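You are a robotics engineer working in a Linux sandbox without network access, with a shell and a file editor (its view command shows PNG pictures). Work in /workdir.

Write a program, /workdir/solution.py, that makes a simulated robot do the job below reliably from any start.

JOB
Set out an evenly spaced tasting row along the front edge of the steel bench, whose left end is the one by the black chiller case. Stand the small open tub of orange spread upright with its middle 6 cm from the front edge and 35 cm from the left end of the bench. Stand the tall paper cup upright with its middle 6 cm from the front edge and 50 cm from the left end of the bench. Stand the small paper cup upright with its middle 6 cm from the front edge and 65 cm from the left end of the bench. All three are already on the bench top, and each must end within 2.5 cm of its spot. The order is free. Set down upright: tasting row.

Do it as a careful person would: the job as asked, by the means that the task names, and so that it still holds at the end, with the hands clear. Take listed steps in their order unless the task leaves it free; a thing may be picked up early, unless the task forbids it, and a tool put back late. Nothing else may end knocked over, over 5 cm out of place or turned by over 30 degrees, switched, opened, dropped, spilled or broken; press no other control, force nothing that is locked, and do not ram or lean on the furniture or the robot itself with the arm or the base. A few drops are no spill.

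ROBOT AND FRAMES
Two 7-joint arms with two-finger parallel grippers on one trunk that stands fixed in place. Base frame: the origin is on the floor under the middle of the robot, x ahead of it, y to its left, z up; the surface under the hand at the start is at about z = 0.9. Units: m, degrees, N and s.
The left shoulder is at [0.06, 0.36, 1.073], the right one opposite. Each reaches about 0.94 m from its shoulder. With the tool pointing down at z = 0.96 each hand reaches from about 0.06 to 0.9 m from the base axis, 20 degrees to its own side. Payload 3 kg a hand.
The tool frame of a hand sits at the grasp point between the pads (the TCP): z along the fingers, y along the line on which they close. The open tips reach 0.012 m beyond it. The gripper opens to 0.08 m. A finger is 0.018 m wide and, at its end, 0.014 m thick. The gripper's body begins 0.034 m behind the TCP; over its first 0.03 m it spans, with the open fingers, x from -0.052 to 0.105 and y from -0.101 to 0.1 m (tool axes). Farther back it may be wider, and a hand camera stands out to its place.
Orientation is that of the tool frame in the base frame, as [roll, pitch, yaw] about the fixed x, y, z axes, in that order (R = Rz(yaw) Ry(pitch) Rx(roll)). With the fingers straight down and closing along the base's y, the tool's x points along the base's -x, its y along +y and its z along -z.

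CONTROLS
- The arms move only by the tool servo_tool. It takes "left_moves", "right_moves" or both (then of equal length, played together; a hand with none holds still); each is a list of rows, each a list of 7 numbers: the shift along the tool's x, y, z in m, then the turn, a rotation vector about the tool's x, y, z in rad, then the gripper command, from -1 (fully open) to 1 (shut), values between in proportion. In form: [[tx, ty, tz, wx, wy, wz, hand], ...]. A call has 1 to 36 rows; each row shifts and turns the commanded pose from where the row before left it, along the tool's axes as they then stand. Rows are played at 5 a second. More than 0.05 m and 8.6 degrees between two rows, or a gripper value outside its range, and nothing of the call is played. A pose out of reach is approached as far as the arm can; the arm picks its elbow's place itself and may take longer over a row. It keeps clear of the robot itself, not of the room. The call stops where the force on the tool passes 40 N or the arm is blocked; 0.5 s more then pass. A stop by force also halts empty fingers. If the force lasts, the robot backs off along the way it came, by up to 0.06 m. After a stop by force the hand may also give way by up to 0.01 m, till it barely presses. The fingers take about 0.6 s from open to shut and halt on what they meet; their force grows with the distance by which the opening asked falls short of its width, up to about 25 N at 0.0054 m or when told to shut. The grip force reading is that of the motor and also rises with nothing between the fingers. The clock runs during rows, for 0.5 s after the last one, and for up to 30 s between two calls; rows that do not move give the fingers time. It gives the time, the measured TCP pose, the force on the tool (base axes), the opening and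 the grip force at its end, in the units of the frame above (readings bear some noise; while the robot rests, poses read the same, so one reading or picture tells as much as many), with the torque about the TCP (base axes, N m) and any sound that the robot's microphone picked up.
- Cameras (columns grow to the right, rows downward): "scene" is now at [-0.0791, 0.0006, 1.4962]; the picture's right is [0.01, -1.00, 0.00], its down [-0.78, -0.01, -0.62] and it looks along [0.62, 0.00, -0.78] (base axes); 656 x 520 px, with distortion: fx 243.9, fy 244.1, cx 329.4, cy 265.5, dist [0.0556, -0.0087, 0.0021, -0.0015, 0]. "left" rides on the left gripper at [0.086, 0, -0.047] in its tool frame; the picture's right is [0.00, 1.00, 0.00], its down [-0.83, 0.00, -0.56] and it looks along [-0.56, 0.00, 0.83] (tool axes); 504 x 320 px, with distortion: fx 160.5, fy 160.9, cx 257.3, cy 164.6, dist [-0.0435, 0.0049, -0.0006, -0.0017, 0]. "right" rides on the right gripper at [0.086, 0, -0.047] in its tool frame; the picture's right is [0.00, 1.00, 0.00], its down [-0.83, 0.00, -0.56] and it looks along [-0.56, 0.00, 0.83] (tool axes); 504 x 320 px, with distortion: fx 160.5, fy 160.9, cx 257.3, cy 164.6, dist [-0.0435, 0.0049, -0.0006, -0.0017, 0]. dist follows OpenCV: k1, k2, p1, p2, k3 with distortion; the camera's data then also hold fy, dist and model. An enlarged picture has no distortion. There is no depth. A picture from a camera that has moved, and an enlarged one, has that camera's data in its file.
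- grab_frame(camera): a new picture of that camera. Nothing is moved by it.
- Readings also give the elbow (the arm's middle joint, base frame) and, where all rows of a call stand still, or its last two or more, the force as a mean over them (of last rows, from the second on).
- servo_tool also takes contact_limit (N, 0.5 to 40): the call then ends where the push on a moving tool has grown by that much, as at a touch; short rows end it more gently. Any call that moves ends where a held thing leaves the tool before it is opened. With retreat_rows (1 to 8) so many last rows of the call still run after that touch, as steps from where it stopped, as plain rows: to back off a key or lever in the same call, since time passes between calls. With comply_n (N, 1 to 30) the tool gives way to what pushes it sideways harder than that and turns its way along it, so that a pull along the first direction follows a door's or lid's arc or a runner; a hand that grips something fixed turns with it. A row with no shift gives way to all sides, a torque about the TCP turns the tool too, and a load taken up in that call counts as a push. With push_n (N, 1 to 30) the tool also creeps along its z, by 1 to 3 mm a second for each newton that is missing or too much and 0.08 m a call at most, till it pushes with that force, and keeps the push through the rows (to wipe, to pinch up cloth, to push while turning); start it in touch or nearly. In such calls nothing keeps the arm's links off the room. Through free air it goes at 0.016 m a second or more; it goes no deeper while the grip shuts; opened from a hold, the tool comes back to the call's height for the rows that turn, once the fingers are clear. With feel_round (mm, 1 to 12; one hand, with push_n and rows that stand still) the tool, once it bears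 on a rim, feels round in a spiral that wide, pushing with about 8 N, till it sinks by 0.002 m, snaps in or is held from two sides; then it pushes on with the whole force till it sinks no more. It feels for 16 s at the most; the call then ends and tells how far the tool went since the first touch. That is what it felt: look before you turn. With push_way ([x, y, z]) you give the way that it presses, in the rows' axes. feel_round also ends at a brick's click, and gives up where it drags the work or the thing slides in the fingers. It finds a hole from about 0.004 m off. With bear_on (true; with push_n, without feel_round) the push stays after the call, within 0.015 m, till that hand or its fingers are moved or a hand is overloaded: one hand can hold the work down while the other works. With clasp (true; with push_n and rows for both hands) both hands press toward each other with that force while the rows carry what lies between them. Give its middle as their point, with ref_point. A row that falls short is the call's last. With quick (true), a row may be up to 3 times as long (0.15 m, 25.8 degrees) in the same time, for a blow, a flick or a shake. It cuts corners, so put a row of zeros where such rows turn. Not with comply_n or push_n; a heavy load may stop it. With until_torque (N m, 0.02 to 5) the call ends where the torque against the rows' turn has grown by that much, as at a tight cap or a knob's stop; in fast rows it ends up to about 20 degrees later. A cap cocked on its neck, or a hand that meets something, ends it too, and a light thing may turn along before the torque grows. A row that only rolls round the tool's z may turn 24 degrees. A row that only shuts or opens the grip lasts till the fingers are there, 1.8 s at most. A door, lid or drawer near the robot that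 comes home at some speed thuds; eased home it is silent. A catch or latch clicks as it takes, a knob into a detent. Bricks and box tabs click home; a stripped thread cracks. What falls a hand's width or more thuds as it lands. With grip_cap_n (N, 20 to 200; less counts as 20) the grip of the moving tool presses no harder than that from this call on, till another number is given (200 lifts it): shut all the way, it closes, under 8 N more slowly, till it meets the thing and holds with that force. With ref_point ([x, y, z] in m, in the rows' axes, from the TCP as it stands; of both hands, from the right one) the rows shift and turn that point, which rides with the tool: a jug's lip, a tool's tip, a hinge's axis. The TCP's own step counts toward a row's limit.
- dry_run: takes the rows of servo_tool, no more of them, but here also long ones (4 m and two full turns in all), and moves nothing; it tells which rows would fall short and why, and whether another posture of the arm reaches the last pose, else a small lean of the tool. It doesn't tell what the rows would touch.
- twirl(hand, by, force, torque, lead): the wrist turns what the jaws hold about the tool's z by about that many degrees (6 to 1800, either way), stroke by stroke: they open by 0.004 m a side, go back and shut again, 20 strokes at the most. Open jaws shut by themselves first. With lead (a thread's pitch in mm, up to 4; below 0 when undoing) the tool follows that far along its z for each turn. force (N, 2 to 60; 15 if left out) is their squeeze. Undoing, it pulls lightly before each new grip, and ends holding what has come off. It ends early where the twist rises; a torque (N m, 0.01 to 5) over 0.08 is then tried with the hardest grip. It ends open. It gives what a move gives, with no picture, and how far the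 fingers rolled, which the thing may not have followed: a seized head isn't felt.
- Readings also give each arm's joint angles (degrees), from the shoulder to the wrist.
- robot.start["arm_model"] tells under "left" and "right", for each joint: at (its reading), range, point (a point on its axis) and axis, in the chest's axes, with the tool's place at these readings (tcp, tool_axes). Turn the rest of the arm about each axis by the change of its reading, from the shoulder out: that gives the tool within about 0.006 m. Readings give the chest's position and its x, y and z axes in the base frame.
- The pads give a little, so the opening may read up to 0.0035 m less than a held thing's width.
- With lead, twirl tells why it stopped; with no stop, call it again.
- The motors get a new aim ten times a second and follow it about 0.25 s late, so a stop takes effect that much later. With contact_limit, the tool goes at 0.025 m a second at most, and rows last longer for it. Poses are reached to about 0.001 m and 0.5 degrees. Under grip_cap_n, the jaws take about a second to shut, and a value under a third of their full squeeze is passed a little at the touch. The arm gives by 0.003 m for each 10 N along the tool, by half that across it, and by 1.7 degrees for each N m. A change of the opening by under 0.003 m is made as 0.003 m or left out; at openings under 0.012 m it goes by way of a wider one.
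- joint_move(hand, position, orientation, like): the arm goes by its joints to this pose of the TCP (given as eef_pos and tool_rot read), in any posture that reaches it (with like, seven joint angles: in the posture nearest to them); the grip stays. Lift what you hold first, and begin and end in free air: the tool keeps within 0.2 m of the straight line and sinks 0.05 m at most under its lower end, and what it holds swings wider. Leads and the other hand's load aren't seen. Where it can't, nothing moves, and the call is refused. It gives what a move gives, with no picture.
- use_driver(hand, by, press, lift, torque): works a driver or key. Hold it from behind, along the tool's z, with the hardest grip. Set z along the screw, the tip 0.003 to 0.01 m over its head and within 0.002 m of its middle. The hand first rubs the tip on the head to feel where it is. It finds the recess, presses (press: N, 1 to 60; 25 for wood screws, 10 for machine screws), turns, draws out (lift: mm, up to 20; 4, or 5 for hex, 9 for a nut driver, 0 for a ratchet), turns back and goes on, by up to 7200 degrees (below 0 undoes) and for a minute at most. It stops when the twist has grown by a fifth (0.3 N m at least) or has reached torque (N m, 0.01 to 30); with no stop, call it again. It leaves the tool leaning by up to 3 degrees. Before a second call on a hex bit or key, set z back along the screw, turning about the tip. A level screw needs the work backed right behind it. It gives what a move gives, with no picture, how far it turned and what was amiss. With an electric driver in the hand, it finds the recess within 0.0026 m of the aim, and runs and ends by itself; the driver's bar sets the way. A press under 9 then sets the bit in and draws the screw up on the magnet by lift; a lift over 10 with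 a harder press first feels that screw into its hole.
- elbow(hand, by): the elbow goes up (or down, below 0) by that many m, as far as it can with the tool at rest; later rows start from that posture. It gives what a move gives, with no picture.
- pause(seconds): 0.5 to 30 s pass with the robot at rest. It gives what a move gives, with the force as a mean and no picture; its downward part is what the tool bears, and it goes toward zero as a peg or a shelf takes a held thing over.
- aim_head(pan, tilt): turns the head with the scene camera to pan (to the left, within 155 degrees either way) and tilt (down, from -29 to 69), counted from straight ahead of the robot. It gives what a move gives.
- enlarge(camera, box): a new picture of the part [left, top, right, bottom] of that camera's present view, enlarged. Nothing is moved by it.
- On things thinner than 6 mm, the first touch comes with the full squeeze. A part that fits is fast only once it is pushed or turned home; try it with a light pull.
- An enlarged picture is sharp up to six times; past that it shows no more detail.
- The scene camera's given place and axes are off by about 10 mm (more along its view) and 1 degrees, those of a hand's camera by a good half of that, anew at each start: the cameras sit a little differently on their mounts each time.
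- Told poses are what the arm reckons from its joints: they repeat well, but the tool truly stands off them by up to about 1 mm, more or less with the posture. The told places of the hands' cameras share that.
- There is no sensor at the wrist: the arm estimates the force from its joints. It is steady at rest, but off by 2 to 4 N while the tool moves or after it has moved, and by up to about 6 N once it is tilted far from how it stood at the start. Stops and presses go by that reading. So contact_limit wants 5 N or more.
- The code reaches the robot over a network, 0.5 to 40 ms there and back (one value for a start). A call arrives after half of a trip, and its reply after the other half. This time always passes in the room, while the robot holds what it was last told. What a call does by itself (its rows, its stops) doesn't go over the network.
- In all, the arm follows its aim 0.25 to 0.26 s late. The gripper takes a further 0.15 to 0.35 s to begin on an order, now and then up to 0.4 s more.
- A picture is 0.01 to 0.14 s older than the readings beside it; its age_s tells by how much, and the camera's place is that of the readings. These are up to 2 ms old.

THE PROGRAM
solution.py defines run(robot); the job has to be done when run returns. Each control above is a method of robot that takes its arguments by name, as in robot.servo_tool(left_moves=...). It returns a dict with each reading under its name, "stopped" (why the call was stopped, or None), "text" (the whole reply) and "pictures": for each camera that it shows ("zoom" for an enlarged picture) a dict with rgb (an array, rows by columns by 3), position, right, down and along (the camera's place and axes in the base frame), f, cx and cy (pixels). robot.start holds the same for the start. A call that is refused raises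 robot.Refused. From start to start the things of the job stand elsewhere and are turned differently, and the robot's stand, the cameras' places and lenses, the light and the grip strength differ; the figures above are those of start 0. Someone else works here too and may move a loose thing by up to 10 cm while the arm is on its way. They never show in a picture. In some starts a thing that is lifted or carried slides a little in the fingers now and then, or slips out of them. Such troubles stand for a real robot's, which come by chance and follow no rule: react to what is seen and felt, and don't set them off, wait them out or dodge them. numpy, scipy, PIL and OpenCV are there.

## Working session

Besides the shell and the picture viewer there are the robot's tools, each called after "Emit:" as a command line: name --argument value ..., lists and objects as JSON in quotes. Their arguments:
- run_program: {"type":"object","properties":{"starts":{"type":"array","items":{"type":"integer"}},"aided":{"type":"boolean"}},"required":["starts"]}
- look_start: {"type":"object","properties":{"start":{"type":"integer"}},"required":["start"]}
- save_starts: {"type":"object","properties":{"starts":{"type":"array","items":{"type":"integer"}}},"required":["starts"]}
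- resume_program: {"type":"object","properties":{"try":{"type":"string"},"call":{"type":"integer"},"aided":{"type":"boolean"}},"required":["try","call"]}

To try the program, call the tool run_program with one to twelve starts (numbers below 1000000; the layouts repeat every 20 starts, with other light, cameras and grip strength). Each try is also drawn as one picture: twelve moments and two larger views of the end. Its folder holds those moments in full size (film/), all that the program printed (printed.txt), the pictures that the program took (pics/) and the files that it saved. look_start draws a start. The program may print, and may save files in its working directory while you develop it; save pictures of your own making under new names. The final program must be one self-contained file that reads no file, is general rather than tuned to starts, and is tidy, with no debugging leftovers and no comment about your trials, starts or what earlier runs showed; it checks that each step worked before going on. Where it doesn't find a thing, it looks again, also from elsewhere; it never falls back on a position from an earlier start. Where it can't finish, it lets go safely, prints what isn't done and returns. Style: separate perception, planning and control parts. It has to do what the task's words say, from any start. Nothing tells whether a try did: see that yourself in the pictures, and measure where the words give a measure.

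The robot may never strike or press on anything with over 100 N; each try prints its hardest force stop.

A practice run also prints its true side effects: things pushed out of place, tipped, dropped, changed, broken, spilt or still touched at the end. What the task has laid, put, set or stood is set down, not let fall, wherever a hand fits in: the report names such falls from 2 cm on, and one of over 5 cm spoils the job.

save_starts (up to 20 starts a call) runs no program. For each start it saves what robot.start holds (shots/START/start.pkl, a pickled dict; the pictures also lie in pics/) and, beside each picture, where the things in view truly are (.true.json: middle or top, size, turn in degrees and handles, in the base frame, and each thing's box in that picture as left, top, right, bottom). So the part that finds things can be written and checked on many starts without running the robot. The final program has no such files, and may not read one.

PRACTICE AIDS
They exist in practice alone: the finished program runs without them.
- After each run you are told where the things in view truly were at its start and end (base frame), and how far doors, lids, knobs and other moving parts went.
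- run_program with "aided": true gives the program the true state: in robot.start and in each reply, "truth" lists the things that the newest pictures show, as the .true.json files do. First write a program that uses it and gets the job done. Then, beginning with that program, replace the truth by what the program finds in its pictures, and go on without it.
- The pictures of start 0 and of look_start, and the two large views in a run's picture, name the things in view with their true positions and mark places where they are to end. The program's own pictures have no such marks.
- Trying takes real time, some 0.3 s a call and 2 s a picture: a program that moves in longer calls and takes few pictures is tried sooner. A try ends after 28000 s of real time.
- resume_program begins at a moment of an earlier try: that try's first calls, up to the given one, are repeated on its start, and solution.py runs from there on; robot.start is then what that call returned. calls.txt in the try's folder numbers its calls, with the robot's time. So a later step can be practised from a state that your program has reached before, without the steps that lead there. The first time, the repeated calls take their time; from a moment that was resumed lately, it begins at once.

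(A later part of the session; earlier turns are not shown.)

Emit:
run_program --starts '[20,21,22,23,24,25,26,27,28,29]' --aided false

```text
start 20: the program ran to its end; ended at 207 s after 153 calls; force stops 0; side effects: none; picture: runs/013_start20/film.png
truly, at the start (base frame, m): pimento spread tub middle [0.632, 0.199, 0.921], turned -1.0 degrees; packing bench top [0.825, -0.43, 0.9], turned -90.0 degrees; paper cup middle [0.569, -0.171, 0.956], turned 175.0 degrees; used tasting cup middle [0.62, -0.288, 0.935], turned -64.0 degrees; tub lid middle [0.745, -0.28, 0.904], turned -90.0 degrees; tub lid middle [0.745, -0.14, 0.904], turned -90.0 degrees; tub lid middle [0.745, 0.015, 1.03], turned -80.0 degrees; thermometer key middle [0.73, -0.43, 0.919], slid to -0.0 (shut 0.0, open 0.002); microwave power dial middle [0.84, 0.116, 1.094], turned to 180.0 degrees (shut 0.0, open 180.0); probe thermometer middle [0.73, -0.52, 0.909], turned -90.0 degrees; minestrone tub middle [0.745, 0.015, 0.966], turned -80.0 degrees; shop scale tare button middle [0.876, -0.21, 0.964], slid to -0.0 (shut 0.0, open 0.002); dip lid middle [0.72, 0.4, 0.905], turned -90.0 degrees; print key middle [0.849, -0.385, 0.954], slid to -0.0 (shut 0.0, open 0.002); microwave timer dial middle [0.84, 0.116, 0.997], turned to 0.0 degrees (shut 0.0, open 300.0); microwave door middle [0.868, 0.346, 1.041], turned to 0.0 degrees (shut 0.0, open 100.0)
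truly, at the end (base frame, m): pimento spread tub middle [0.475, 0.193, 0.921], turned 2.0 degrees; packing bench top [0.825, -0.43, 0.9], turned -90.0 degrees; paper cup middle [0.478, 0.042, 0.956], turned 173.0 degrees; used tasting cup middle [0.477, -0.106, 0.935], turned -65.0 degrees; cooling switch middle [0.406, 0.639, 1.175], turned to 24.0 degrees (shut -24.0, open 24.0)
truly, parts that move: thermometer key slides from 0 (shut) to 2 (open) mm: -0 at the start, -0 to -0 on the way, -0 at the end; microwave power dial turns from 0 (shut) to 180 (open) degrees: 180 at the start, 180 to 180 on the way, 180 at the end; shop scale tare button slides from 0 (shut) to 2 (open) mm: -0 at the start, -0 to -0 on the way, -0 at the end; print key slides from 0 (shut) to 2 (open) mm: -0 at the start, -0 to -0 on the way, -0 at the end; microwave timer dial turns from 0 (shut) to 300 (open) degrees: 0 at the start, 0 to 0 on the way, 0 at the end; microwave door turns from 0 (shut) to 100 (open) degrees: 0 at the start, 0 to 0 on the way, 0 at the end; thermostat dial turns from 0 (shut) to 180 (open) degrees: 60 at the start, 60 to 60 on the way, 60 at the end; cooling switch turns from -24 (shut) to 24 (open) degrees: 24 at the start, 24 to 24 on the way, 24 at the end
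The tasting row is set out.

start 21: the program ran to its end; ended at 185 s after 136 calls; force stops 0; side effects: none; picture: runs/013_start21/film.png
truly, at the start (base frame, m): pimento spread tub middle [0.676, 0.102, 0.921], turned -90.0 degrees; packing bench top [0.825, -0.48, 0.9], turned -90.0 degrees; paper cup middle [0.561, -0.131, 0.956], turned 36.0 degrees; used tasting cup middle [0.521, -0.308, 0.935], turned -107.0 degrees; tub lid middle [0.745, -0.33, 0.904], turned -90.0 degrees; tub lid middle [0.745, -0.035, 1.03], turned -80.0 degrees; tub lid middle [0.745, -0.19, 0.904], turned -90.0 degrees; thermometer key middle [0.73, -0.48, 0.919], slid to -0.0 (shut 0.0, open 0.002); dip lid middle [0.72, 0.35, 0.905], turned -90.0 degrees; shop scale tare button middle [0.876, -0.26, 0.964], slid to -0.0 (shut 0.0, open 0.002); print key middle [0.849, -0.435, 0.954], slid to -0.0 (shut 0.0, open 0.002); minestrone tub middle [0.745, -0.035, 0.966], turned -80.0 degrees; probe thermometer middle [0.73, -0.57, 0.909], turned -90.0 degrees; microwave power dial middle [0.84, 0.067, 1.094], turned to 180.0 degrees (shut 0.0, open 180.0); cooling switch middle [0.406, 0.589, 1.175], turned to 24.0 degrees (shut -24.0, open 24.0); microwave timer dial middle [0.84, 0.067, 0.997], turned to 0.0 degrees (shut 0.0, open 300.0)
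truly, at the end (base frame, m): pimento spread tub middle [0.474, 0.144, 0.921], turned -91.0 degrees; packing bench top [0.825, -0.48, 0.9], turned -90.0 degrees; paper cup middle [0.48, -0.007, 0.956], turned 37.0 degrees; used tasting cup middle [0.481, -0.156, 0.935], turned -106.0 degrees; thermostat dial middle [0.37, 0.589, 1.255], turned to 60.0 degrees (shut 0.0, open 180.0); cooling switch middle [0.406, 0.589, 1.175], turned to 24.0 degrees (shut -24.0, open 24.0); case light switch middle [0.335, 0.589, 1.175], turned to 24.0 degrees (shut -24.0, open 24.0)
truly, parts that move: thermometer key slides from 0 (shut) to 2 (open) mm: -0 at the start, -0 to -0 on the way, -0 at the end; shop scale tare button slides from 0 (shut) to 2 (open) mm: -0 at the start, -0 to -0 on the way, -0 at the end; print key slides from 0 (shut) to 2 (open) mm: -0 at the start, -0 to -0 on the way, -0 at the end; microwave power dial turns from 0 (shut) to 180 (open) degrees: 180 at the start, 180 to 180 on the way, 180 at the end; cooling switch turns from -24 (shut) to 24 (open) degrees: 24 at the start, 24 to 24 on the way, 24 at the end; microwave timer dial turns from 0 (shut) to 300 (open) degrees: 0 at the start, 0 to 0 on the way, 0 at the end; case light switch turns from -24 (shut) to 24 (open) degrees: 24 at the start, 24 to 24 on the way, 24 at the end; feed key slides from 0 (shut) to 2 (open) mm: -0 at the start, -0 to -0 on the way, -0 at the end
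The tasting row is set out.

start 22: the program ran to its end; ended at 225 s after 172 calls; force stops 0; side effects: none; picture: runs/013_start22/film.png
truly, at the start (base frame, m): pimento spread tub middle [0.734, 0.246, 0.921], turned 86.0 degrees; packing bench top [0.925, -0.38, 0.9], turned -90.0 degrees; paper cup middle [0.663, -0.039, 0.956], turned -99.0 degrees; used tasting cup middle [0.708, -0.23, 0.935], turned 5.0 degrees; cooling switch middle [0.506, 0.689, 1.175], turned to 24.0 degrees (shut -24.0, open 24.0); case light switch middle [0.435, 0.689, 1.175], turned to 24.0 degrees (shut -24.0, open 24.0); dip lid middle [0.82, 0.45, 0.905], turned -90.0 degrees; tub lid middle [0.845, -0.23, 0.904], turned -90.0 degrees; tub lid middle [0.845, 0.065, 1.03], turned -80.0 degrees; tub lid middle [0.845, -0.09, 0.904], turned -90.0 degrees; thermometer key middle [0.83, -0.38, 0.919], slid to -0.0 (shut 0.0, open 0.002); minestrone tub middle [0.845, 0.065, 0.966], turned -80.0 degrees; microwave power dial middle [0.94, 0.167, 1.094], turned to 180.0 degrees (shut 0.0, open 180.0); probe thermometer middle [0.83, -0.47, 0.909], turned -90.0 degrees
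truly, at the end (base frame, m): pimento spread tub middle [0.576, 0.247, 0.921], turned 84.0 degrees; packing bench top [0.925, -0.38, 0.9], turned -90.0 degrees; paper cup middle [0.578, 0.096, 0.956], turned -90.0 degrees; used tasting cup middle [0.578, -0.054, 0.935], turned 3.0 degrees; case light switch middle [0.435, 0.689, 1.175], turned to 24.0 degrees (shut -24.0, open 24.0); thermostat dial middle [0.47, 0.689, 1.255], turned to 60.0 degrees (shut 0.0, open 180.0); cooling switch middle [0.506, 0.689, 1.175], turned to 24.0 degrees (shut -24.0, open 24.0)
truly, parts that move: cooling switch turns from -24 (shut) to 24 (open) degrees: 24 at the start, 24 to 24 on the way, 24 at the end; case light switch turns from -24 (shut) to 24 (open) degrees: 24 at the start, 24 to 24 on the way, 24 at the end; thermometer key slides from 0 (shut) to 2 (open) mm: -0 at the start, -0 to -0 on the way, -0 at the end; microwave power dial turns from 0 (shut) to 180 (open) degrees: 180 at the start, 180 to 180 on the way, 180 at the end; microwave door turns from 0 (shut) to 100 (open) degrees: 0 at the start, 0 to 0 on the way, 0 at the end; microwave timer dial turns from 0 (shut) to 300 (open) degrees: 0 at the start, 0 to 0 on the way, 0 at the end; shop scale tare button slides from 0 (shut) to 2 (open) mm: -0 at the start, -0 to -0 on the way, -0 at the end; printer switch turns from -24 (shut) to 24 (open) degrees: -24 at the start, -24 to -24 on the way, -24 at the end
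The tasting row is set out.

start 23: the program ran to its end; ended at 184 s after 126 calls; force stops 0; side effects: none; picture: runs/013_start23/film.png
truly, at the start (base frame, m): pimento spread tub middle [0.594, 0.24, 0.921], turned -178.0 degrees; packing bench top [0.775, -0.38, 0.9], turned -90.0 degrees; paper cup middle [0.565, -0.05, 0.956], turned -90.0 degrees; used tasting cup middle [0.571, -0.23, 0.935], turned 95.0 degrees; tub lid middle [0.695, 0.065, 1.03], turned -80.0 degrees; tub lid middle [0.695, -0.09, 0.904], turned -90.0 degrees; shop scale tare button middle [0.826, -0.16, 0.964], slid to -0.0 (shut 0.0, open 0.002); tub lid middle [0.695, -0.23, 0.904], turned -90.0 degrees; minestrone tub middle [0.695, 0.065, 0.966], turned -80.0 degrees; microwave power dial middle [0.79, 0.166, 1.094], turned to 180.0 degrees (shut 0.0, open 180.0); print key middle [0.799, -0.335, 0.954], slid to -0.0 (shut 0.0, open 0.002); thermometer key middle [0.68, -0.38, 0.919], slid to -0.0 (shut 0.0, open 0.002); microwave timer dial middle [0.79, 0.166, 0.997], turned to 0.0 degrees (shut 0.0, open 300.0); microwave door middle [0.818, 0.396, 1.041], turned to 0.0 degrees (shut 0.0, open 100.0); dip lid middle [0.67, 0.45, 0.905], turned -90.0 degrees; probe thermometer middle [0.68, -0.47, 0.909], turned -90.0 degrees
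truly, at the end (base frame, m): pimento spread tub middle [0.426, 0.248, 0.921], turned -177.0 degrees; packing bench top [0.775, -0.38, 0.9], turned -90.0 degrees; paper cup middle [0.428, 0.099, 0.956], turned -92.0 degrees; used tasting cup middle [0.429, -0.051, 0.935], turned 98.0 degrees; tub lid middle [0.695, 0.065, 1.03], turned -80.0 degrees
truly, parts that move: shop scale tare button slides from 0 (shut) to 2 (open) mm: -0 at the start, -0 to -0 on the way, -0 at the end; microwave power dial turns from 0 (shut) to 180 (open) degrees: 180 at the start, 180 to 180 on the way, 180 at the end; print key slides from 0 (shut) to 2 (open) mm: -0 at the start, -0 to -0 on the way, -0 at the end; thermometer key slides from 0 (shut) to 2 (open) mm: -0 at the start, -0 to -0 on the way, -0 at the end; microwave timer dial turns from 0 (shut) to 300 (open) degrees: 0 at the start, 0 to 0 on the way, 0 at the end; microwave door turns from 0 (shut) to 100 (open) degrees: 0 at the start, 0 to 0 on the way, 0 at the end; thermostat dial turns from 0 (shut) to 180 (open) degrees: 60 at the start, 60 to 60 on the way, 60 at the end; feed key slides from 0 (shut) to 2 (open) mm: -0 at the start, -0 to -0 on the way, -0 at the end
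The tasting row is set out.

start 24: the program ran to its end; ended at 208 s after 154 calls; force stops 0; side effects: none; picture: runs/013_start24/film.png
truly, at the start (base frame, m): pimento spread tub middle [0.703, 0.236, 0.921], turned -97.0 degrees; packing bench top [0.825, -0.38, 0.9], turned -90.0 degrees; paper cup middle [0.561, -0.102, 0.956], turned -2.0 degrees; used tasting cup middle [0.569, -0.221, 0.935], turned 32.0 degrees; tub lid middle [0.745, 0.065, 1.03], turned -80.0 degrees; microwave power dial middle [0.84, 0.166, 1.094], turned to 180.0 degrees (shut 0.0, open 180.0); dip lid middle [0.72, 0.45, 0.905], turned -90.0 degrees; minestrone tub middle [0.745, 0.065, 0.966], turned -80.0 degrees; microwave timer dial middle [0.84, 0.166, 0.997], turned to 0.0 degrees (shut 0.0, open 300.0); tub lid middle [0.745, -0.23, 0.904], turned -90.0 degrees; tub lid middle [0.745, -0.09, 0.904], turned -90.0 degrees; microwave door middle [0.868, 0.396, 1.041], turned to 0.0 degrees (shut 0.0, open 100.0); thermometer key middle [0.73, -0.38, 0.919], slid to -0.0 (shut 0.0, open 0.002); cooling switch middle [0.406, 0.689, 1.175], turned to 24.0 degrees (shut -24.0, open 24.0); shop scale tare button middle [0.876, -0.16, 0.964], slid to -0.0 (shut 0.0, open 0.002); probe thermometer middle [0.73, -0.47, 0.909], turned -90.0 degrees
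truly, at the end (base frame, m): pimento spread tub middle [0.475, 0.244, 0.921], turned -101.0 degrees; packing bench top [0.825, -0.38, 0.9], turned -90.0 degrees; paper cup middle [0.476, 0.093, 0.956], turned -1.0 degrees; used tasting cup middle [0.476, -0.056, 0.935], turned 31.0 degrees
truly, parts that move: microwave power dial turns from 0 (shut) to 180 (open) degrees: 180 at the start, 180 to 180 on the way, 180 at the end; microwave timer dial turns from 0 (shut) to 300 (open) degrees: 0 at the start, 0 to 0 on the way, 0 at the end; microwave door turns from 0 (shut) to 100 (open) degrees: 0 at the start, 0 to 0 on the way, 0 at the end; thermometer key slides from 0 (shut) to 2 (open) mm: -0 at the start, -0 to -0 on the way, -0 at the end; cooling switch turns from -24 (shut) to 24 (open) degrees: 24 at the start, 24 to 24 on the way, 24 at the end; shop scale tare button slides from 0 (shut) to 2 (open) mm: -0 at the start, -0 to -0 on the way, -0 at the end; thermostat dial turns from 0 (shut) to 180 (open) degrees: 60 at the start, 60 to 60 on the way, 60 at the end; case light switch turns from -24 (shut) to 24 (open) degrees: 24 at the start, 24 to 24 on the way, 24 at the end
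The tasting row is set out.

start 25: the program ran to its end; ended at 183 s after 128 calls; force stops 0; side effects: none; picture: runs/013_start25/film.png
truly, at the start (base frame, m): pimento spread tub middle [0.72, 0.114, 0.921], turned -179.0 degrees; packing bench top [0.825, -0.48, 0.9], turned -90.0 degrees; paper cup middle [0.578, -0.178, 0.956], turned 37.0 degrees; used tasting cup middle [0.622, -0.339, 0.935], turned 162.0 degrees; tub lid middle [0.745, -0.035, 1.03], turned -80.0 degrees; microwave power dial middle [0.84, 0.067, 1.094], turned to 180.0 degrees (shut 0.0, open 180.0); tub lid middle [0.745, -0.33, 0.904], turned -90.0 degrees; tub lid middle [0.745, -0.19, 0.904], turned -90.0 degrees; thermometer key middle [0.73, -0.48, 0.919], slid to -0.0 (shut 0.0, open 0.002); minestrone tub middle [0.745, -0.035, 0.966], turned -80.0 degrees; microwave timer dial middle [0.84, 0.067, 0.997], turned to 0.0 degrees (shut 0.0, open 300.0); probe thermometer middle [0.73, -0.57, 0.909], turned -90.0 degrees; microwave door middle [0.868, 0.296, 1.041], turned to 0.0 degrees (shut 0.0, open 100.0); dip lid middle [0.72, 0.35, 0.905], turned -90.0 degrees; print key middle [0.849, -0.435, 0.954], slid to -0.0 (shut 0.0, open 0.002); shop scale tare button middle [0.876, -0.26, 0.964], slid to -0.0 (shut 0.0, open 0.002)
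truly, at the end (base frame, m): pimento spread tub middle [0.474, 0.145, 0.921], turned -178.0 degrees; packing bench top [0.825, -0.48, 0.9], turned -90.0 degrees; paper cup middle [0.48, -0.003, 0.956], turned 39.0 degrees; used tasting cup middle [0.477, -0.153, 0.935], turned 163.0 degrees; cooling switch middle [0.406, 0.589, 1.175], turned to 24.0 degrees (shut -24.0, open 24.0)
truly, parts that move: microwave power dial turns from 0 (shut) to 180 (open) degrees: 180 at the start, 180 to 180 on the way, 180 at the end; thermometer key slides from 0 (shut) to 2 (open) mm: -0 at the start, -0 to -0 on the way, -0 at the end; microwave timer dial turns from 0 (shut) to 300 (open) degrees: 0 at the start, 0 to 0 on the way, 0 at the end; microwave door turns from 0 (shut) to 100 (open) degrees: 0 at the start, 0 to 0 on the way, 0 at the end; print key slides from 0 (shut) to 2 (open) mm: -0 at the start, -0 to -0 on the way, -0 at the end; shop scale tare button slides from 0 (shut) to 2 (open) mm: -0 at the start, -0 to -0 on the way, -0 at the end; thermostat dial turns from 0 (shut) to 180 (open) degrees: 60 at the start, 60 to 60 on the way, 60 at the end; cooling switch turns from -24 (shut) to 24 (open) degrees: 24 at the start, 24 to 24 on the way, 24 at the end
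The tasting row is set out.

start 26: the program ran to its end; ended at 195 s after 141 calls; force stops 0; side effects: none; picture: runs/013_start26/film.png
truly, at the start (base frame, m): pimento spread tub middle [0.602, 0.155, 0.921], turned -108.0 degrees; packing bench top [0.775, -0.43, 0.9], turned -90.0 degrees; paper cup middle [0.521, -0.08, 0.956], turned 124.0 degrees; used tasting cup middle [0.54, -0.275, 0.935], turned 164.0 degrees; microwave power dial middle [0.79, 0.116, 1.094], turned to 180.0 degrees (shut 0.0, open 180.0); tub lid middle [0.695, -0.28, 0.904], turned -90.0 degrees; tub lid middle [0.695, 0.015, 1.03], turned -80.0 degrees; thermometer key middle [0.68, -0.43, 0.919], slid to -0.0 (shut 0.0, open 0.002); print key middle [0.799, -0.385, 0.954], slid to -0.0 (shut 0.0, open 0.002); dip lid middle [0.67, 0.4, 0.905], turned -90.0 degrees; shop scale tare button middle [0.826, -0.21, 0.964], slid to -0.0 (shut 0.0, open 0.002); probe thermometer middle [0.68, -0.52, 0.909], turned -90.0 degrees; feed key middle [0.799, -0.455, 0.954], slid to -0.0 (shut 0.0, open 0.002); microwave timer dial middle [0.79, 0.116, 0.997], turned to 0.0 degrees (shut 0.0, open 300.0); microwave door middle [0.818, 0.346, 1.041], turned to 0.0 degrees (shut 0.0, open 100.0); minestrone tub middle [0.695, 0.015, 0.966], turned -80.0 degrees
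truly, at the end (base frame, m): pimento spread tub middle [0.428, 0.196, 0.921], turned -105.0 degrees; packing bench top [0.775, -0.43, 0.9], turned -90.0 degrees; paper cup middle [0.431, 0.042, 0.956], turned 122.0 degrees; used tasting cup middle [0.427, -0.106, 0.935], turned 165.0 degrees
truly, parts that move: microwave power dial turns from 0 (shut) to 180 (open) degrees: 180 at the start, 180 to 180 on the way, 180 at the end; thermometer key slides from 0 (shut) to 2 (open) mm: -0 at the start, -0 to -0 on the way, -0 at the end; print key slides from 0 (shut) to 2 (open) mm: -0 at the start, -0 to -0 on the way, -0 at the end; shop scale tare button slides from 0 (shut) to 2 (open) mm: -0 at the start, -0 to -0 on the way, -0 at the end; feed key slides from 0 (shut) to 2 (open) mm: -0 at the start, -0 to -0 on the way, -0 at the end; microwave timer dial turns from 0 (shut) to 300 (open) degrees: 0 at the start, 0 to 0 on the way, 0 at the end; microwave door turns from 0 (shut) to 100 (open) degrees: 0 at the start, 0 to 0 on the way, 0 at the end; thermostat dial turns from 0 (shut) to 180 (open) degrees: 60 at the start, 60 to 60 on the way, 60 at the end
The tasting row is set out.

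start 27: the program ran to its end; ended at 183 s after 136 calls; force stops 0; side effects: none; picture: runs/013_start27/film.png
truly, at the start (base frame, m): pimento spread tub middle [0.59, 0.23, 0.921], turned -90.0 degrees; packing bench top [0.775, -0.38, 0.9], turned -90.0 degrees; paper cup middle [0.5, -0.041, 0.956], turned -38.0 degrees; used tasting cup middle [0.509, -0.204, 0.935], turned -57.0 degrees; microwave power dial middle [0.79, 0.166, 1.094], turned to 180.0 degrees (shut 0.0, open 180.0); tub lid middle [0.695, 0.065, 1.03], turned -80.0 degrees; tub lid middle [0.695, -0.23, 0.904], turned -90.0 degrees; tub lid middle [0.695, -0.09, 0.904], turned -90.0 degrees; microwave timer dial middle [0.79, 0.166, 0.997], turned to 0.0 degrees (shut 0.0, open 300.0); minestrone tub middle [0.695, 0.065, 0.966], turned -80.0 degrees; thermometer key middle [0.68, -0.38, 0.919], slid to -0.0 (shut 0.0, open 0.002); shop scale tare button middle [0.826, -0.16, 0.964], slid to -0.0 (shut 0.0, open 0.002); microwave door middle [0.818, 0.396, 1.041], turned to 0.0 degrees (shut 0.0, open 100.0); dip lid middle [0.67, 0.45, 0.905], turned -90.0 degrees; probe thermometer middle [0.68, -0.47, 0.909], turned -90.0 degrees; print key middle [0.799, -0.335, 0.954], slid to -0.0 (shut 0.0, open 0.002)
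truly, at the end (base frame, m): pimento spread tub middle [0.424, 0.245, 0.921], turned -90.0 degrees; packing bench top [0.775, -0.38, 0.9], turned -90.0 degrees; paper cup middle [0.428, 0.094, 0.956], turned -39.0 degrees; used tasting cup middle [0.426, -0.054, 0.935], turned -56.0 degrees; cooling switch middle [0.356, 0.689, 1.175], turned to 24.0 degrees (shut -24.0, open 24.0); tub lid middle [0.695, 0.065, 1.03], turned -80.0 degrees
truly, parts that move: microwave power dial turns from 0 (shut) to 180 (open) degrees: 180 at the start, 180 to 180 on the way, 180 at the end; microwave timer dial turns from 0 (shut) to 300 (open) degrees: 0 at the start, 0 to 0 on the way, 0 at the end; thermometer key slides from 0 (shut) to 2 (open) mm: -0 at the start, -0 to -0 on the way, -0 at the end; shop scale tare button slides from 0 (shut) to 2 (open) mm: -0 at the start, -0 to -0 on the way, -0 at the end; microwave door turns from 0 (shut) to 100 (open) degrees: 0 at the start, 0 to 0 on the way, 0 at the end; print key slides from 0 (shut) to 2 (open) mm: -0 at the start, -0 to -0 on the way, -0 at the end; feed key slides from 0 (shut) to 2 (open) mm: -0 at the start, -0 to -0 on the way, -0 at the end; printer switch turns from -24 (shut) to 24 (open) degrees: -24 at the start, -24 to -24 on the way, -24 at the end
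The tasting row is set out.

start 28: the program ran to its end; ended at 195 s after 136 calls; force stops 0; side effects: none; picture: runs/013_start28/film.png
truly, at the start (base frame, m): pimento spread tub middle [0.573, 0.196, 0.921], turned -5.0 degrees; packing bench top [0.775, -0.38, 0.9], turned -90.0 degrees; paper cup middle [0.519, -0.065, 0.956], turned 99.0 degrees; used tasting cup middle [0.519, -0.227, 0.935], turned -18.0 degrees; tub lid middle [0.695, 0.065, 1.03], turned -80.0 degrees; microwave power dial middle [0.79, 0.166, 1.094], turned to 180.0 degrees (shut 0.0, open 180.0); tub lid middle [0.695, -0.09, 0.904], turned -90.0 degrees; tub lid middle [0.695, -0.23, 0.904], turned -90.0 degrees; shop scale tare button middle [0.826, -0.16, 0.964], slid to -0.0 (shut 0.0, open 0.002); minestrone tub middle [0.695, 0.065, 0.966], turned -80.0 degrees; microwave door middle [0.818, 0.396, 1.041], turned to 0.0 degrees (shut 0.0, open 100.0); print key middle [0.799, -0.335, 0.954], slid to -0.0 (shut 0.0, open 0.002); microwave timer dial middle [0.79, 0.166, 0.997], turned to 0.0 degrees (shut 0.0, open 300.0); thermometer key middle [0.68, -0.38, 0.919], slid to -0.0 (shut 0.0, open 0.002); probe thermometer middle [0.68, -0.47, 0.909], turned -90.0 degrees; feed key middle [0.799, -0.405, 0.954], slid to -0.0 (shut 0.0, open 0.002)
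truly, at the end (base frame, m): pimento spread tub middle [0.425, 0.245, 0.921], turned -6.0 degrees; packing bench top [0.775, -0.38, 0.9], turned -90.0 degrees; paper cup middle [0.429, 0.096, 0.956], turned 99.0 degrees; used tasting cup middle [0.428, -0.054, 0.935], turned -21.0 degrees; tub lid middle [0.695, 0.065, 1.03], turned -80.0 degrees
truly, parts that move: microwave power dial turns from 0 (shut) to 180 (open) degrees: 180 at the start, 180 to 180 on the way, 180 at the end; shop scale tare button slides from 0 (shut) to 2 (open) mm: -0 at the start, -0 to -0 on the way, -0 at the end; microwave door turns from 0 (shut) to 100 (open) degrees: 0 at the start, 0 to 0 on the way, 0 at the end; print key slides from 0 (shut) to 2 (open) mm: -0 at the start, -0 to -0 on the way, -0 at the end; microwave timer dial turns from 0 (shut) to 300 (open) degrees: 0 at the start, 0 to 0 on the way, 0 at the end; thermometer key slides from 0 (shut) to 2 (open) mm: -0 at the start, -0 to -0 on the way, -0 at the end; feed key slides from 0 (shut) to 2 (open) mm: -0 at the start, -0 to -0 on the way, -0 at the end; printer switch turns from -24 (shut) to 24 (open) degrees: -24 at the start, -24 to -24 on the way, -24 at the end
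The tasting row is set out.

start 29: the program ran to its end; ended at 179 s after 130 calls; force stops 0; side effects: none; picture: runs/013_start29/film.png
truly, at the start (base frame, m): pimento spread tub middle [0.538, 0.094, 0.921], turned 179.0 degrees; packing bench top [0.725, -0.48, 0.9], turned -90.0 degrees; paper cup middle [0.453, -0.146, 0.956], turned -62.0 degrees; used tasting cup middle [0.413, -0.33, 0.935], turned 96.0 degrees; microwave power dial middle [0.74, 0.067, 1.094], turned to 180.0 degrees (shut 0.0, open 180.0); tub lid middle [0.645, -0.035, 1.03], turned -80.0 degrees; microwave timer dial middle [0.74, 0.067, 0.997], turned to 0.0 degrees (shut 0.0, open 300.0); minestrone tub middle [0.645, -0.035, 0.966], turned -80.0 degrees; microwave door middle [0.768, 0.296, 1.041], turned to 0.0 degrees (shut 0.0, open 100.0); dip lid middle [0.62, 0.35, 0.905], turned -90.0 degrees; tub lid middle [0.645, -0.33, 0.904], turned -90.0 degrees; thermometer key middle [0.63, -0.48, 0.919], slid to -0.0 (shut 0.0, open 0.002); tub lid middle [0.645, -0.19, 0.904], turned -90.0 degrees; probe thermometer middle [0.63, -0.57, 0.909], turned -90.0 degrees; print key middle [0.749, -0.435, 0.954], slid to -0.0 (shut 0.0, open 0.002); shop scale tare button middle [0.776, -0.26, 0.964], slid to -0.0 (shut 0.0, open 0.002)
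truly, at the end (base frame, m): pimento spread tub middle [0.375, 0.144, 0.921], turned -180.0 degrees; packing bench top [0.725, -0.48, 0.9], turned -90.0 degrees; paper cup middle [0.378, -0.006, 0.956], turned -64.0 degrees; used tasting cup middle [0.374, -0.156, 0.935], turned 94.0 degrees; cooling switch middle [0.306, 0.589, 1.175], turned to 24.0 degrees (shut -24.0, open 24.0); dip lid middle [0.62, 0.35, 0.905], turned -90.0 degrees; tub lid middle [0.645, -0.33, 0.904], turned -90.0 degrees; tub lid middle [0.645, -0.035, 1.03], turned -80.0 degrees; microwave door middle [0.768, 0.296, 1.041], turned to 0.0 degrees (shut 0.0, open 100.0); tub lid middle [0.645, -0.19, 0.904], turned -90.0 degrees
truly, parts that move: microwave power dial turns from 0 (shut) to 180 (open) degrees: 180 at the start, 180 to 180 on the way, 180 at the end; microwave timer dial turns from 0 (shut) to 300 (open) degrees: 0 at the start, 0 to 0 on the way, 0 at the end; microwave door turns from 0 (shut) to 100 (open) degrees: 0 at the start, 0 to 0 on the way, 0 at the end; thermometer key slides from 0 (shut) to 2 (open) mm: -0 at the start, -0 to -0 on the way, -0 at the end; print key slides from 0 (shut) to 2 (open) mm: -0 at the start, -0 to -0 on the way, -0 at the end; shop scale tare button slides from 0 (shut) to 2 (open) mm: -0 at the start, -0 to -0 on the way, -0 at the end; cooling switch turns from -24 (shut) to 24 (open) degrees: 24 at the start, 24 to 24 on the way, 24 at the end; thermostat dial turns from 0 (shut) to 180 (open) degrees: 60 at the start, 60 to 60 on the way, 60 at the end
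The tasting row is set out.
```

```bash
cd /workdir && ls runs/013_start20; head -c 600 runs/013_start20/calls.txt; for r in runs/013_start*; do echo $r $(wc -l < $r/calls.txt); done
```

```text
calls.txt
film
film.png
pics
printed.txt
solution.py
1 1.9 s servo_tool
2 4.1 s servo_tool
3 5.2 s aim_head
4 5.2 s enlarge
5 5.8 s grab_frame
6 5.9 s enlarge
7 6.9 s enlarge
8 7.2 s grab_frame
9 7.2 s enlarge
10 8.0 s enlarge
11 8.2 s grab_frame
12 8.2 s enlarge
13 8.8 s enlarge
14 9.9 s servo_tool
15 9.9 s grab_frame
16 14.6 s servo_tool
17 16.9 s servo_tool
18 23.2 s servo_tool
19 28.3 s servo_tool
20 29.4 s servo_tool
21 32.3 s servo_tool
22 36.9 s servo_tool
23 36.9 s grab_frame
24 36.9 s enlarge
25 39.1 s servo_tool
26 39.1 s grab_frame
27 39.2 s enlarge
28 43.9 s servo_tool
29 43.9 s grab_frame
30 43.9 s enlarge
31 46.0 s servo_tool
32 46runs/013_start20 153
runs/013_start21 136
runs/013_start22 172
runs/013_start23 126
runs/013_start24 154
runs/013_start25 128
runs/013_start26 141
runs/013_start27 136
runs/013_start28 136
runs/013_start29 130
```

```bash
cd /workdir && cmp dev/main.py solution.py && echo same && wc -l solution.py && for s in 20 21 22 23 24 25 26 27 28 29; do echo "== $s: $(wc -l < runs/013_start$s/calls.txt) calls, dry_run $(grep -c dry_run runs/013_start$s/calls.txt)"; cat runs/013_start$s/printed.txt; done
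```

```text
same
820 solution.py
== 20: 153 calls, dry_run 5
The tasting row is set out.
== 21: 136 calls, dry_run 4
The tasting row is set out.
== 22: 172 calls, dry_run 6
The tasting row is set out.
== 23: 126 calls, dry_run 3
The tasting row is set out.
== 24: 154 calls, dry_run 5
The tasting row is set out.
== 25: 128 calls, dry_run 3
The tasting row is set out.
== 26: 141 calls, dry_run 4
The tasting row is set out.
== 27: 136 calls, dry_run 4
The tasting row is set out.
== 28: 136 calls, dry_run 4
The tasting row is set out.
== 29: 130 calls, dry_run 3
The tasting row is set out.
```

```bash
cd /workdir && cat solution.py | sed -n 1,420p
```

```text
"""Sets out a tasting row along the front edge of the steel bench.

The tub and the two cups are round and open, and two of them are wider than the
jaws. So each is pinched by its wall, carried just above the top, set down by
touch and then measured again. All lengths are in m, all angles in degrees.
"""
from dataclasses import dataclass
from typing import NamedTuple

import cv2
import numpy as np
from scipy import ndimage, optimize, signal
from scipy.spatial.transform import Rotation


# ------------------------------------------------------------------ the job

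@dataclass(frozen=True)
class Thing:
    name: str
    hand: str
    from_left: float    # its spot, from the bench's left end
    is_cup: bool
    height: float
    radius: float       # outside, at the rim
    foot_radius: float
    ring_height: float  # the circle it is measured by: a cup's rim, the spread's surface
    ring_radius: float
    bite: float         # how far the fingertips go below the rim; they stay above the spread
    lean: float         # of the tool, so that the pinched thing hangs upright

    def radius_at(self, level):
        return np.interp(level, (0, self.height), (self.foot_radius, self.radius))


THINGS = (
    Thing("tub of spread", "left", 0.35, False, 0.041, 0.050, 0.044, 0.0320, 0.0478, 0.0073, 8.0),
    Thing("tall paper cup", "right", 0.50, True, 0.112, 0.045, 0.029, 0.1095, 0.0444, 0.012, 9.0),
    Thing("small paper cup", "right", 0.65, True, 0.070, 0.0325, 0.0215, 0.0680, 0.0318, 0.012, 10.0),
)
FROM_FRONT = 0.06
ON_SPOT = 0.010         # a thing measured farther than this from its spot is moved again
NOMINAL_TOP = 0.9
UP = np.array([0.0, 0.0, 1.0])


class Trouble(Exception):
    """A step that cannot be done."""


def unit(angle):
    """Level direction(s) at that angle from the base's x."""
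    angle = np.radians(angle)
    return np.stack([np.cos(angle), np.sin(angle)], axis=-1)


def at_height(xy, z):
    xy = np.asarray(xy, float)
    return np.concatenate([xy, np.full(xy.shape[:-1] + (1,), z)], axis=-1)


def distance(a, b):
    return np.linalg.norm(np.subtract(a, b), axis=-1)


# --------------------------------------------------------------- perception

SEARCH_REACH = 0.12     # how far a thing may be from where it was last seen
ROUGH_SIZES = np.geomspace(0.82, 1.25, 30)  # how large a ring may seem before the camera is calibrated
FINE_SIZES = np.geomspace(0.94, 1.06, 9)
MOUNT_SPREAD = np.array([0.006, 0.006, 0.01, 0.01, 0.01, 0.01])  # of a camera's place (m) and axes (rad)


class View:
    """A picture with its camera; mount corrects the camera's given place and axes."""

    def __init__(self, picture, mount=(0.0,) * 6):
        self.picture = picture
        self.rgb = np.asarray(picture["rgb"])
        self.size = np.array(self.rgb.shape[1::-1])
        axes = np.array([picture["right"], picture["down"], picture["along"]], float)
        self.origin = np.asarray(picture["position"], float) + np.asarray(mount[:3]) @ axes
        self.axes = Rotation.from_rotvec(np.array(mount[3:])).as_matrix().T @ axes
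        self.focal = np.array([picture["f"], picture.get("fy", picture["f"])], float)
        self.middle = np.array([picture["cx"], picture["cy"]], float)
        self.dist = picture.get("dist", (0.0,) * 5)

    def pixels(self, points):
        """Where the points show; NaN for those far off to the side or behind."""
        local = (points - self.origin) @ self.axes.T
        ahead = local[..., 2] > 0.4 * np.linalg.norm(local, axis=-1)
        depth = np.where(ahead, local[..., 2], np.nan)
        x, y = local[..., 0] / depth, local[..., 1] / depth
        k1, k2, p1, p2, k3 = self.dist
        r2 = x * x + y * y
        gain = 1 + r2 * (k1 + r2 * (k2 + r2 * k3))
        bent = np.stack([x * gain + 2 * p1 * x * y + p2 * (r2 + 2 * x * x),
                         y * gain + 2 * p2 * x * y + p1 * (r2 + 2 * y * y)], axis=-1)
        return bent * self.focal + self.middle

    def sample(self, image, points):
        """Values of a one-channel image at the points; NaN outside the picture."""
        pixels = np.nan_to_num(self.pixels(points), nan=-9.0)
        return ndimage.map_coordinates(image, [pixels[..., 1], pixels[..., 0]], order=1, cval=np.nan)

    def on_plane(self, pixels, z):
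        """Where the rays of an enlarged (undistorted) picture meet the level plane at z."""
        rays = at_height((pixels - self.middle) / self.focal, 1.0) @ self.axes
        return self.origin[:2] + rays[:, :2] * ((z - self.origin[2]) / rays[:, 2:])

    def box_round(self, centre, z, radius):
        """The part of the picture that holds a level circle, or None if little of it shows."""
        pixels = self.pixels(at_height(centre + radius * unit(np.arange(0, 360, 10)), z))
        if np.mean(np.all((pixels >= 0) & (pixels < self.size), axis=1)) < 0.4:
            return None
        low = np.maximum(np.nanmin(pixels, axis=0), 0)
        high = np.minimum(np.nanmax(pixels, axis=0), self.size)
        return [int(v) for v in (*low, *high)] if min(high - low) >= 12 else None


def tan_map(rgb):
    """How much each pixel has the colour of the spread and of the cups' sleeves, 0 to 1."""
    image = cv2.GaussianBlur(rgb.astype(np.float32), (0, 0), 0.6) + 2
    cast = np.median((image / image.mean(axis=2, keepdims=True))[::3, ::3].reshape(-1, 3), axis=0)
    hue, saturation, value = cv2.split(cv2.cvtColor(image / cast / 255, cv2.COLOR_RGB2HSV))
    return (np.interp(hue, [16, 22, 38, 46], [0, 1, 1, 0])
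            * np.interp(saturation, [0.12, 0.28], [0, 1])
            * np.interp(value, [0.05, 0.10], [0, 1]))


def colour_match(view, thing, places, top):
    """How well the picture's colours fit the thing standing upright at each place, up to 1."""
    tan = tan_map(view.rgb)
    to_camera = view.origin[:2] - places
    facing = np.degrees(np.arctan2(to_camera[:, 1], to_camera[:, 0]))

    def share(level, radius, angles):
        xy = places[:, None] + radius * unit(facing[:, None] + np.asarray(angles))
        return np.nan_to_num(view.sample(tan, at_height(xy, top + level))).mean(axis=1)

    def wall(part, angles, off=0.0):
        return share(part * thing.height, thing.radius_at(part * thing.height) + off, angles)

    around = np.arange(0, 360, 45)
    if not thing.is_cup:
        inside = sum(share(thing.ring_height, k * thing.ring_radius, around) for k in (0.3, 0.8)) / 2
        return inside - share(thing.ring_height, 1.3 * thing.ring_radius, around)
    front, sides = np.linspace(-55, 55, 5), (-90, 90)
    sleeve = (wall(0.28, front) + wall(0.68, front)) / 2
    mouth = share(thing.height, 0.7 * thing.radius, around)
    beside = (wall(0.28, sides, 0.012) + wall(0.68, sides, 0.012)) / 2
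    return sleeve - 0.3 * wall(0.48, front) - 0.7 * mouth - 0.4 * beside


def likely_places(view, top):
    """For each thing, up to three places on the bench where the colours suggest it, best first."""
    x, y = np.meshgrid(np.arange(0.2, 1.0, 0.006), np.arange(-0.75, 0.7, 0.006))
    places = np.column_stack([x.ravel(), y.ravel()])
    weight = np.ones(len(places))
    found = {}
    for thing in THINGS:
        score = weight * colour_match(view, thing, places, top)
        found[thing] = []
        while len(found[thing]) < 3 and score.max() > 0.25:
            found[thing].append(places[score.argmax()])
            score[distance(places, found[thing][-1]) < 0.05] = 0
        for taken in found[thing][:1]:
            weight[distance(places, taken) < 0.05] = 0.5
    return found


class Ring(NamedTuple):
    centre: np.ndarray
    picture: dict
    pixels: np.ndarray  # points of the ring in that picture


def ring_strength(view, thing, points):
    """How much a grid of points looks like the thing's ring: a bright line, or the spread's border."""
    red, green, blue = cv2.split(view.rgb.astype(np.float32) + 8)
    if thing.is_cup:
        plane = view.sample(np.log(red + green + blue), points)
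        strength = (ndimage.gaussian_filter(plane, 1.2) - ndimage.gaussian_filter(plane, 3.0)) / 0.02
    else:
        plane = view.sample(np.log(red / blue), points)
        strength = ndimage.gaussian_gradient_magnitude(plane, 1.5) / 0.04
    return np.nan_to_num(strength)


def follow_ring(strength, cell, circle):
    """Fits a circle (x, y, radius in a grid's frame) to the ring near it; returns it and its clear points."""
    spokes = unit(np.arange(0, 360, 4))
    for _ in range(2):
        probes = circle[:2] + spokes[:, None] * (circle[2] + np.linspace(-0.002, 0.002, 21))[:, None]
        cells = np.moveaxis(probes / cell + len(strength) // 2, -1, 0)
        profile = ndimage.map_coordinates(strength, cells, order=1)
        points = probes[np.arange(len(spokes)), profile.argmax(axis=1)][profile.max(axis=1) > 0.4]
        if len(points) < len(spokes) / 2:
            return None
        fit = optimize.least_squares(lambda c: distance(points, c[:2]) - c[2], circle,
                                     loss="cauchy", f_scale=0.0004)
        circle = fit.x
    points = points[np.abs(fit.fun) < 0.0008]
    return (circle, points) if len(points) >= len(spokes) / 2 else None


def trace_rings(view, thing, guess, top, reach, sizes):
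    """Rings like the thing's within reach of guess in an enlarged picture, clearest first."""
    cell, z, radii = 0.0005, top + thing.ring_height, thing.ring_radius * sizes
    spare = int(reach / cell)
    half = int((radii[-1] + 0.005) / cell) + spare
    steps = np.arange(-half, half + 1) * cell
    offsets = np.stack(np.meshgrid(steps, steps, indexing="ij"), axis=-1)
    from_guess = np.linalg.norm(offsets, axis=-1)
    strength = ring_strength(view, thing, at_height(guess + offsets, z))

    kernels = [np.exp(-((from_guess[spare:-spare, spare:-spare] - radius) / 0.0007) ** 2) for radius in radii]
    votes = np.array([signal.fftconvolve(np.clip(strength, 0, 3), kernel / kernel.sum(), mode="same")
                      for kernel in kernels])
    votes[:, from_guess > reach] = 0
    for _ in range(6):
        size, row, column = np.unravel_index(votes.argmax(), votes.shape)
        if votes[size, row, column] < 0.1:
            return
        votes[:, distance(offsets, offsets[row, column]) < 0.015] = 0
        found = follow_ring(strength, cell, np.array([*offsets[row, column], radii[size]]))
        if found is not None:
            circle, points = found
            yield Ring(guess + circle[:2], view.picture, view.pixels(at_height(guess + points, z)))


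def fit_mount(rings, thing, top):
    """The camera correction and the centre that make views of one ring agree, or None."""
    z = top + thing.ring_height

    def misfit(p):
        errors = [distance(View(ring.picture, p[:6]).on_plane(ring.pixels, z), p[6:8]) - p[8] for ring in rings]
        return np.concatenate([e / 0.001 for e in errors] + [p[:6] / MOUNT_SPREAD])

    fit = optimize.least_squares(misfit, [0.0] * 6 + [*rings[0].centre, thing.ring_radius], x_scale=0.01)
    agree = np.std(fit.fun[:-6]) < 0.7 and np.abs(fit.fun[-6:]).max() < 5
    return (fit.x[:6], fit.x[6:8]) if agree else None


def first_edge(view, start, outward, turns, span, reach, top):
    """The first long straight edge met on the way outward from start, in the top's plane.

    Returns a point on it and its outward angle (outward plus one of turns), or None.
    """
    shade = np.log(view.rgb.mean(axis=2) + 10)
    out = np.arange(0, reach, 0.002)
    side = np.linspace(*span, 128)

    def profile_at(angle):
        xy = start + out[:, None, None] * unit(angle) + side[:, None] * unit(angle + 90)
        strips = view.sample(shade, at_height(xy, top)).reshape(len(out), 16, -1).mean(axis=2)
        slope = np.ma.masked_invalid(np.abs(np.gradient(strips, axis=0)))
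        return np.where(slope.count(axis=1) >= 8, np.ma.median(slope, axis=1).filled(np.nan), np.nan)

    def sharpest(angles):
        return max(angles, key=lambda angle: np.nansum(profile_at(angle) ** 2))

    angle = outward
    if len(turns):
        angle = sharpest(sharpest(outward + turns) + np.linspace(-0.6, 0.6, 9))
    profile = profile_at(angle)
    if np.isnan(profile).all():
        return None
    least = max(0.015, 4 * np.nanpercentile(profile, 25))
    peaks, _ = signal.find_peaks(np.nan_to_num(profile), height=least, prominence=0.5 * least)
    return (start + out[peaks[0]] * unit(angle), angle) if len(peaks) else None


class Bench(NamedTuple):
    corner: np.ndarray  # front left
    inward: float       # angle of the direction from the front edge to the back

    def point(self, from_front, from_left):
        return self.corner + from_front * unit(self.inward) + from_left * unit(self.inward - 90)

    def spot(self, thing):
        return self.point(FROM_FRONT, thing.from_left)


def find_bench(view, places, top):
    """The bench's front left corner, sought outward from the things that stand on it."""
    front_x, left_y = np.min(places, axis=0)[0] - 0.015, np.max(places, axis=0)[1]
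    front = first_edge(view, np.array([front_x, left_y - 0.1]), 180, np.arange(-10, 11),
                       (-0.25, 0.25), 0.45, top)
    if front is None:
        return None
    point, outward = front
    end = first_edge(view, point + 0.1 * unit(outward - 90), outward - 90, (), (-0.25, -0.02), 0.9, top)
    return None if end is None else Bench(end[0], outward - 180)


def agreed_bench(benches):
    """The mean of the most sightings that put the row in the same place; two at least."""
    rows = np.array([[bench.spot(thing) for thing in THINGS] for bench in benches])
    groups = [np.flatnonzero(distance(rows, row).max(axis=1) < 0.008) for row in rows]
    group = max(groups, key=len, default=())
    if len(group) < 2 or 2 * len(group) <= len(benches):
        return None
    return Bench(np.mean([benches[i].corner for i in group], axis=0),
                 np.mean([benches[i].inward for i in group]))


class Camera:
    """One of the robot's cameras, with the correction found for its mount."""

    def __init__(self, robot, name):
        self.robot, self.name = robot, name
        self.mount, self.sizes = np.zeros(6), ROUGH_SIZES

    def correct(self, mount):
        self.mount, self.sizes = mount, FINE_SIZES

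    def view(self):
        return View(self.robot.grab_frame(camera=self.name)["pictures"][self.name], self.mount)

    def enlarged(self, box):
        return View(self.robot.enlarge(camera=self.name, box=box)["pictures"]["zoom"], self.mount)

    def rings_near(self, view, thing, guess, top, reach):
        """Rings like the thing's within reach of guess; view is this camera's picture from where it is."""
        box = view.box_round(guess, top + thing.ring_height, thing.ring_radius * self.sizes[-1] + reach + 0.005)
        if box is not None:
            yield from trace_rings(self.enlarged(box), thing, guess, top, reach, self.sizes)

    def measure(self, thing, guess, top, reach):
        """The ring of a thing whose place is known to within reach, or None."""
        return next(self.rings_near(self.view(), thing, guess, top, reach), None)

    def search(self, thing, guess, top):
        """The thing's ring well round guess, where its size and its colours both fit, or None."""
        view = self.view()
        for rough in self.rings_near(view, thing, guess, top, SEARCH_REACH):
            if colour_match(view, thing, rough.centre[None], top)[0] > 0.25:
                return next(self.rings_near(view, thing, rough.centre, top, 0.012), None)
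        return None


# ----------------------------------------------------------------- planning

TIP = 0.012             # from the TCP to the fingertips
BODY_BACK = 0.034       # from the TCP back to the gripper's body
BODY_X, BODY_Y = (-0.052, 0.105), (-0.101, 0.101)
WALL_INSET = 0.0022     # from a rim's outside to the middle of its wall
OVER_RIM = 0.008        # of the fingertips at the last look before a pinch
LINED_UP = 0.003        # the most that this look may differ from the one before
LIFT = 0.016
TRAVEL_HEIGHT = 0.18    # of the TCP over the top: clear of all that stands loose on it
MARGIN = 0.015
OUTSIDE = {"left": 1, "right": -1}
FINGERS_DOWN = np.diag([-1.0, 1.0, -1.0])


class Pose(NamedTuple):
    position: np.ndarray
    rotation: np.ndarray

    def raised(self, height):
        return Pose(self.position + height * UP, self.rotation)

    def backed(self, length):
        return Pose(self.position - length * self.rotation[:, 2], self.rotation)


def down_pose(xy, z, yaw=0.0):
    return Pose(at_height(xy, z), Rotation.from_euler("z", yaw, degrees=True).as_matrix() @ FINGERS_DOWN)


def park_pose(hand, top):
    return down_pose((0.38, 0.3 * OUTSIDE[hand]), top + 0.34)


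def search_poses(thing, guess, top):
    """Poses that show a place from afar; they stay high and near the robot, whatever stands there."""
    side = OUTSIDE[thing.hand]
    return [down_pose((np.clip(guess[0] - back, 0.32, 0.55),
                       side * np.clip(side * guess[1] + aside, -0.08, 0.33)), top + 0.28, -side * yaw)
            for back, aside, yaw in ((0.12, 0.0, 0), (0.12, 0.14, 60), (0.10, -0.14, 0))]


def look_poses(thing, place, top):
    """Poses on the robot's side of a thing that show it closely, from different angles and heights."""
    side = OUTSIDE[thing.hand]
    return [down_pose((max(place[0] - back, 0.32), place[1] + side * aside), top + height, -side * yaw)
            for back, aside, height, yaw in ((0.09, -0.05, 0.26, 0), (0.08, 0.08, 0.22, 0),
                                             (0.11, 0.06, 0.26, 90), (0.08, -0.04, 0.22, 90))]


def outlook_poses(top):
    """Poses of the left hand from which to seek the bench's front left corner."""
    park = park_pose("left", top).position
    return [down_pose(park[:2] + shift, park[2], yaw)
            for shift, yaw in (((0, 0), 0), ((-0.06, -0.05), 0), ((0.08, 0.04), 30), ((0, -0.08), 30))]


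def bench_poses(bench, top):
    """Poses of the left hand that show the bench's front left corner, once it is roughly known."""
    return [down_pose(bench.point(from_front, from_left), top + height, bench.inward + yaw)
            for from_front, from_left, height, yaw in ((0.04, 0.28, 0.32, 0), (0.04, 0.32, 0.28, 20),
                                                       (0.02, 0.22, 0.26, 0), (0.06, 0.36, 0.34, 30))]


def pinch_pose(thing, centre, heading, top):
    """The tool astride the wall; heading points from the pinch to the thing's centre."""
    angles = [-90 * OUTSIDE[thing.hand], -thing.lean, heading]
    rotation = Rotation.from_euler("zyz", angles, degrees=True).as_matrix() @ FINGERS_DOWN
    rim = at_height(centre - (thing.radius - WALL_INSET) * unit(heading), top + thing.height)
    return Pose(rim + (thing.bite - TIP) * rotation[:, 2], rotation)


def above(pose, top):
    """The pose drawn back along its fingers to travel height."""
    return pose.backed((top + TRAVEL_HEIGHT - pose.position[2]) / -pose.rotation[2, 2])


def clearance(thing, route, heading, others):
```

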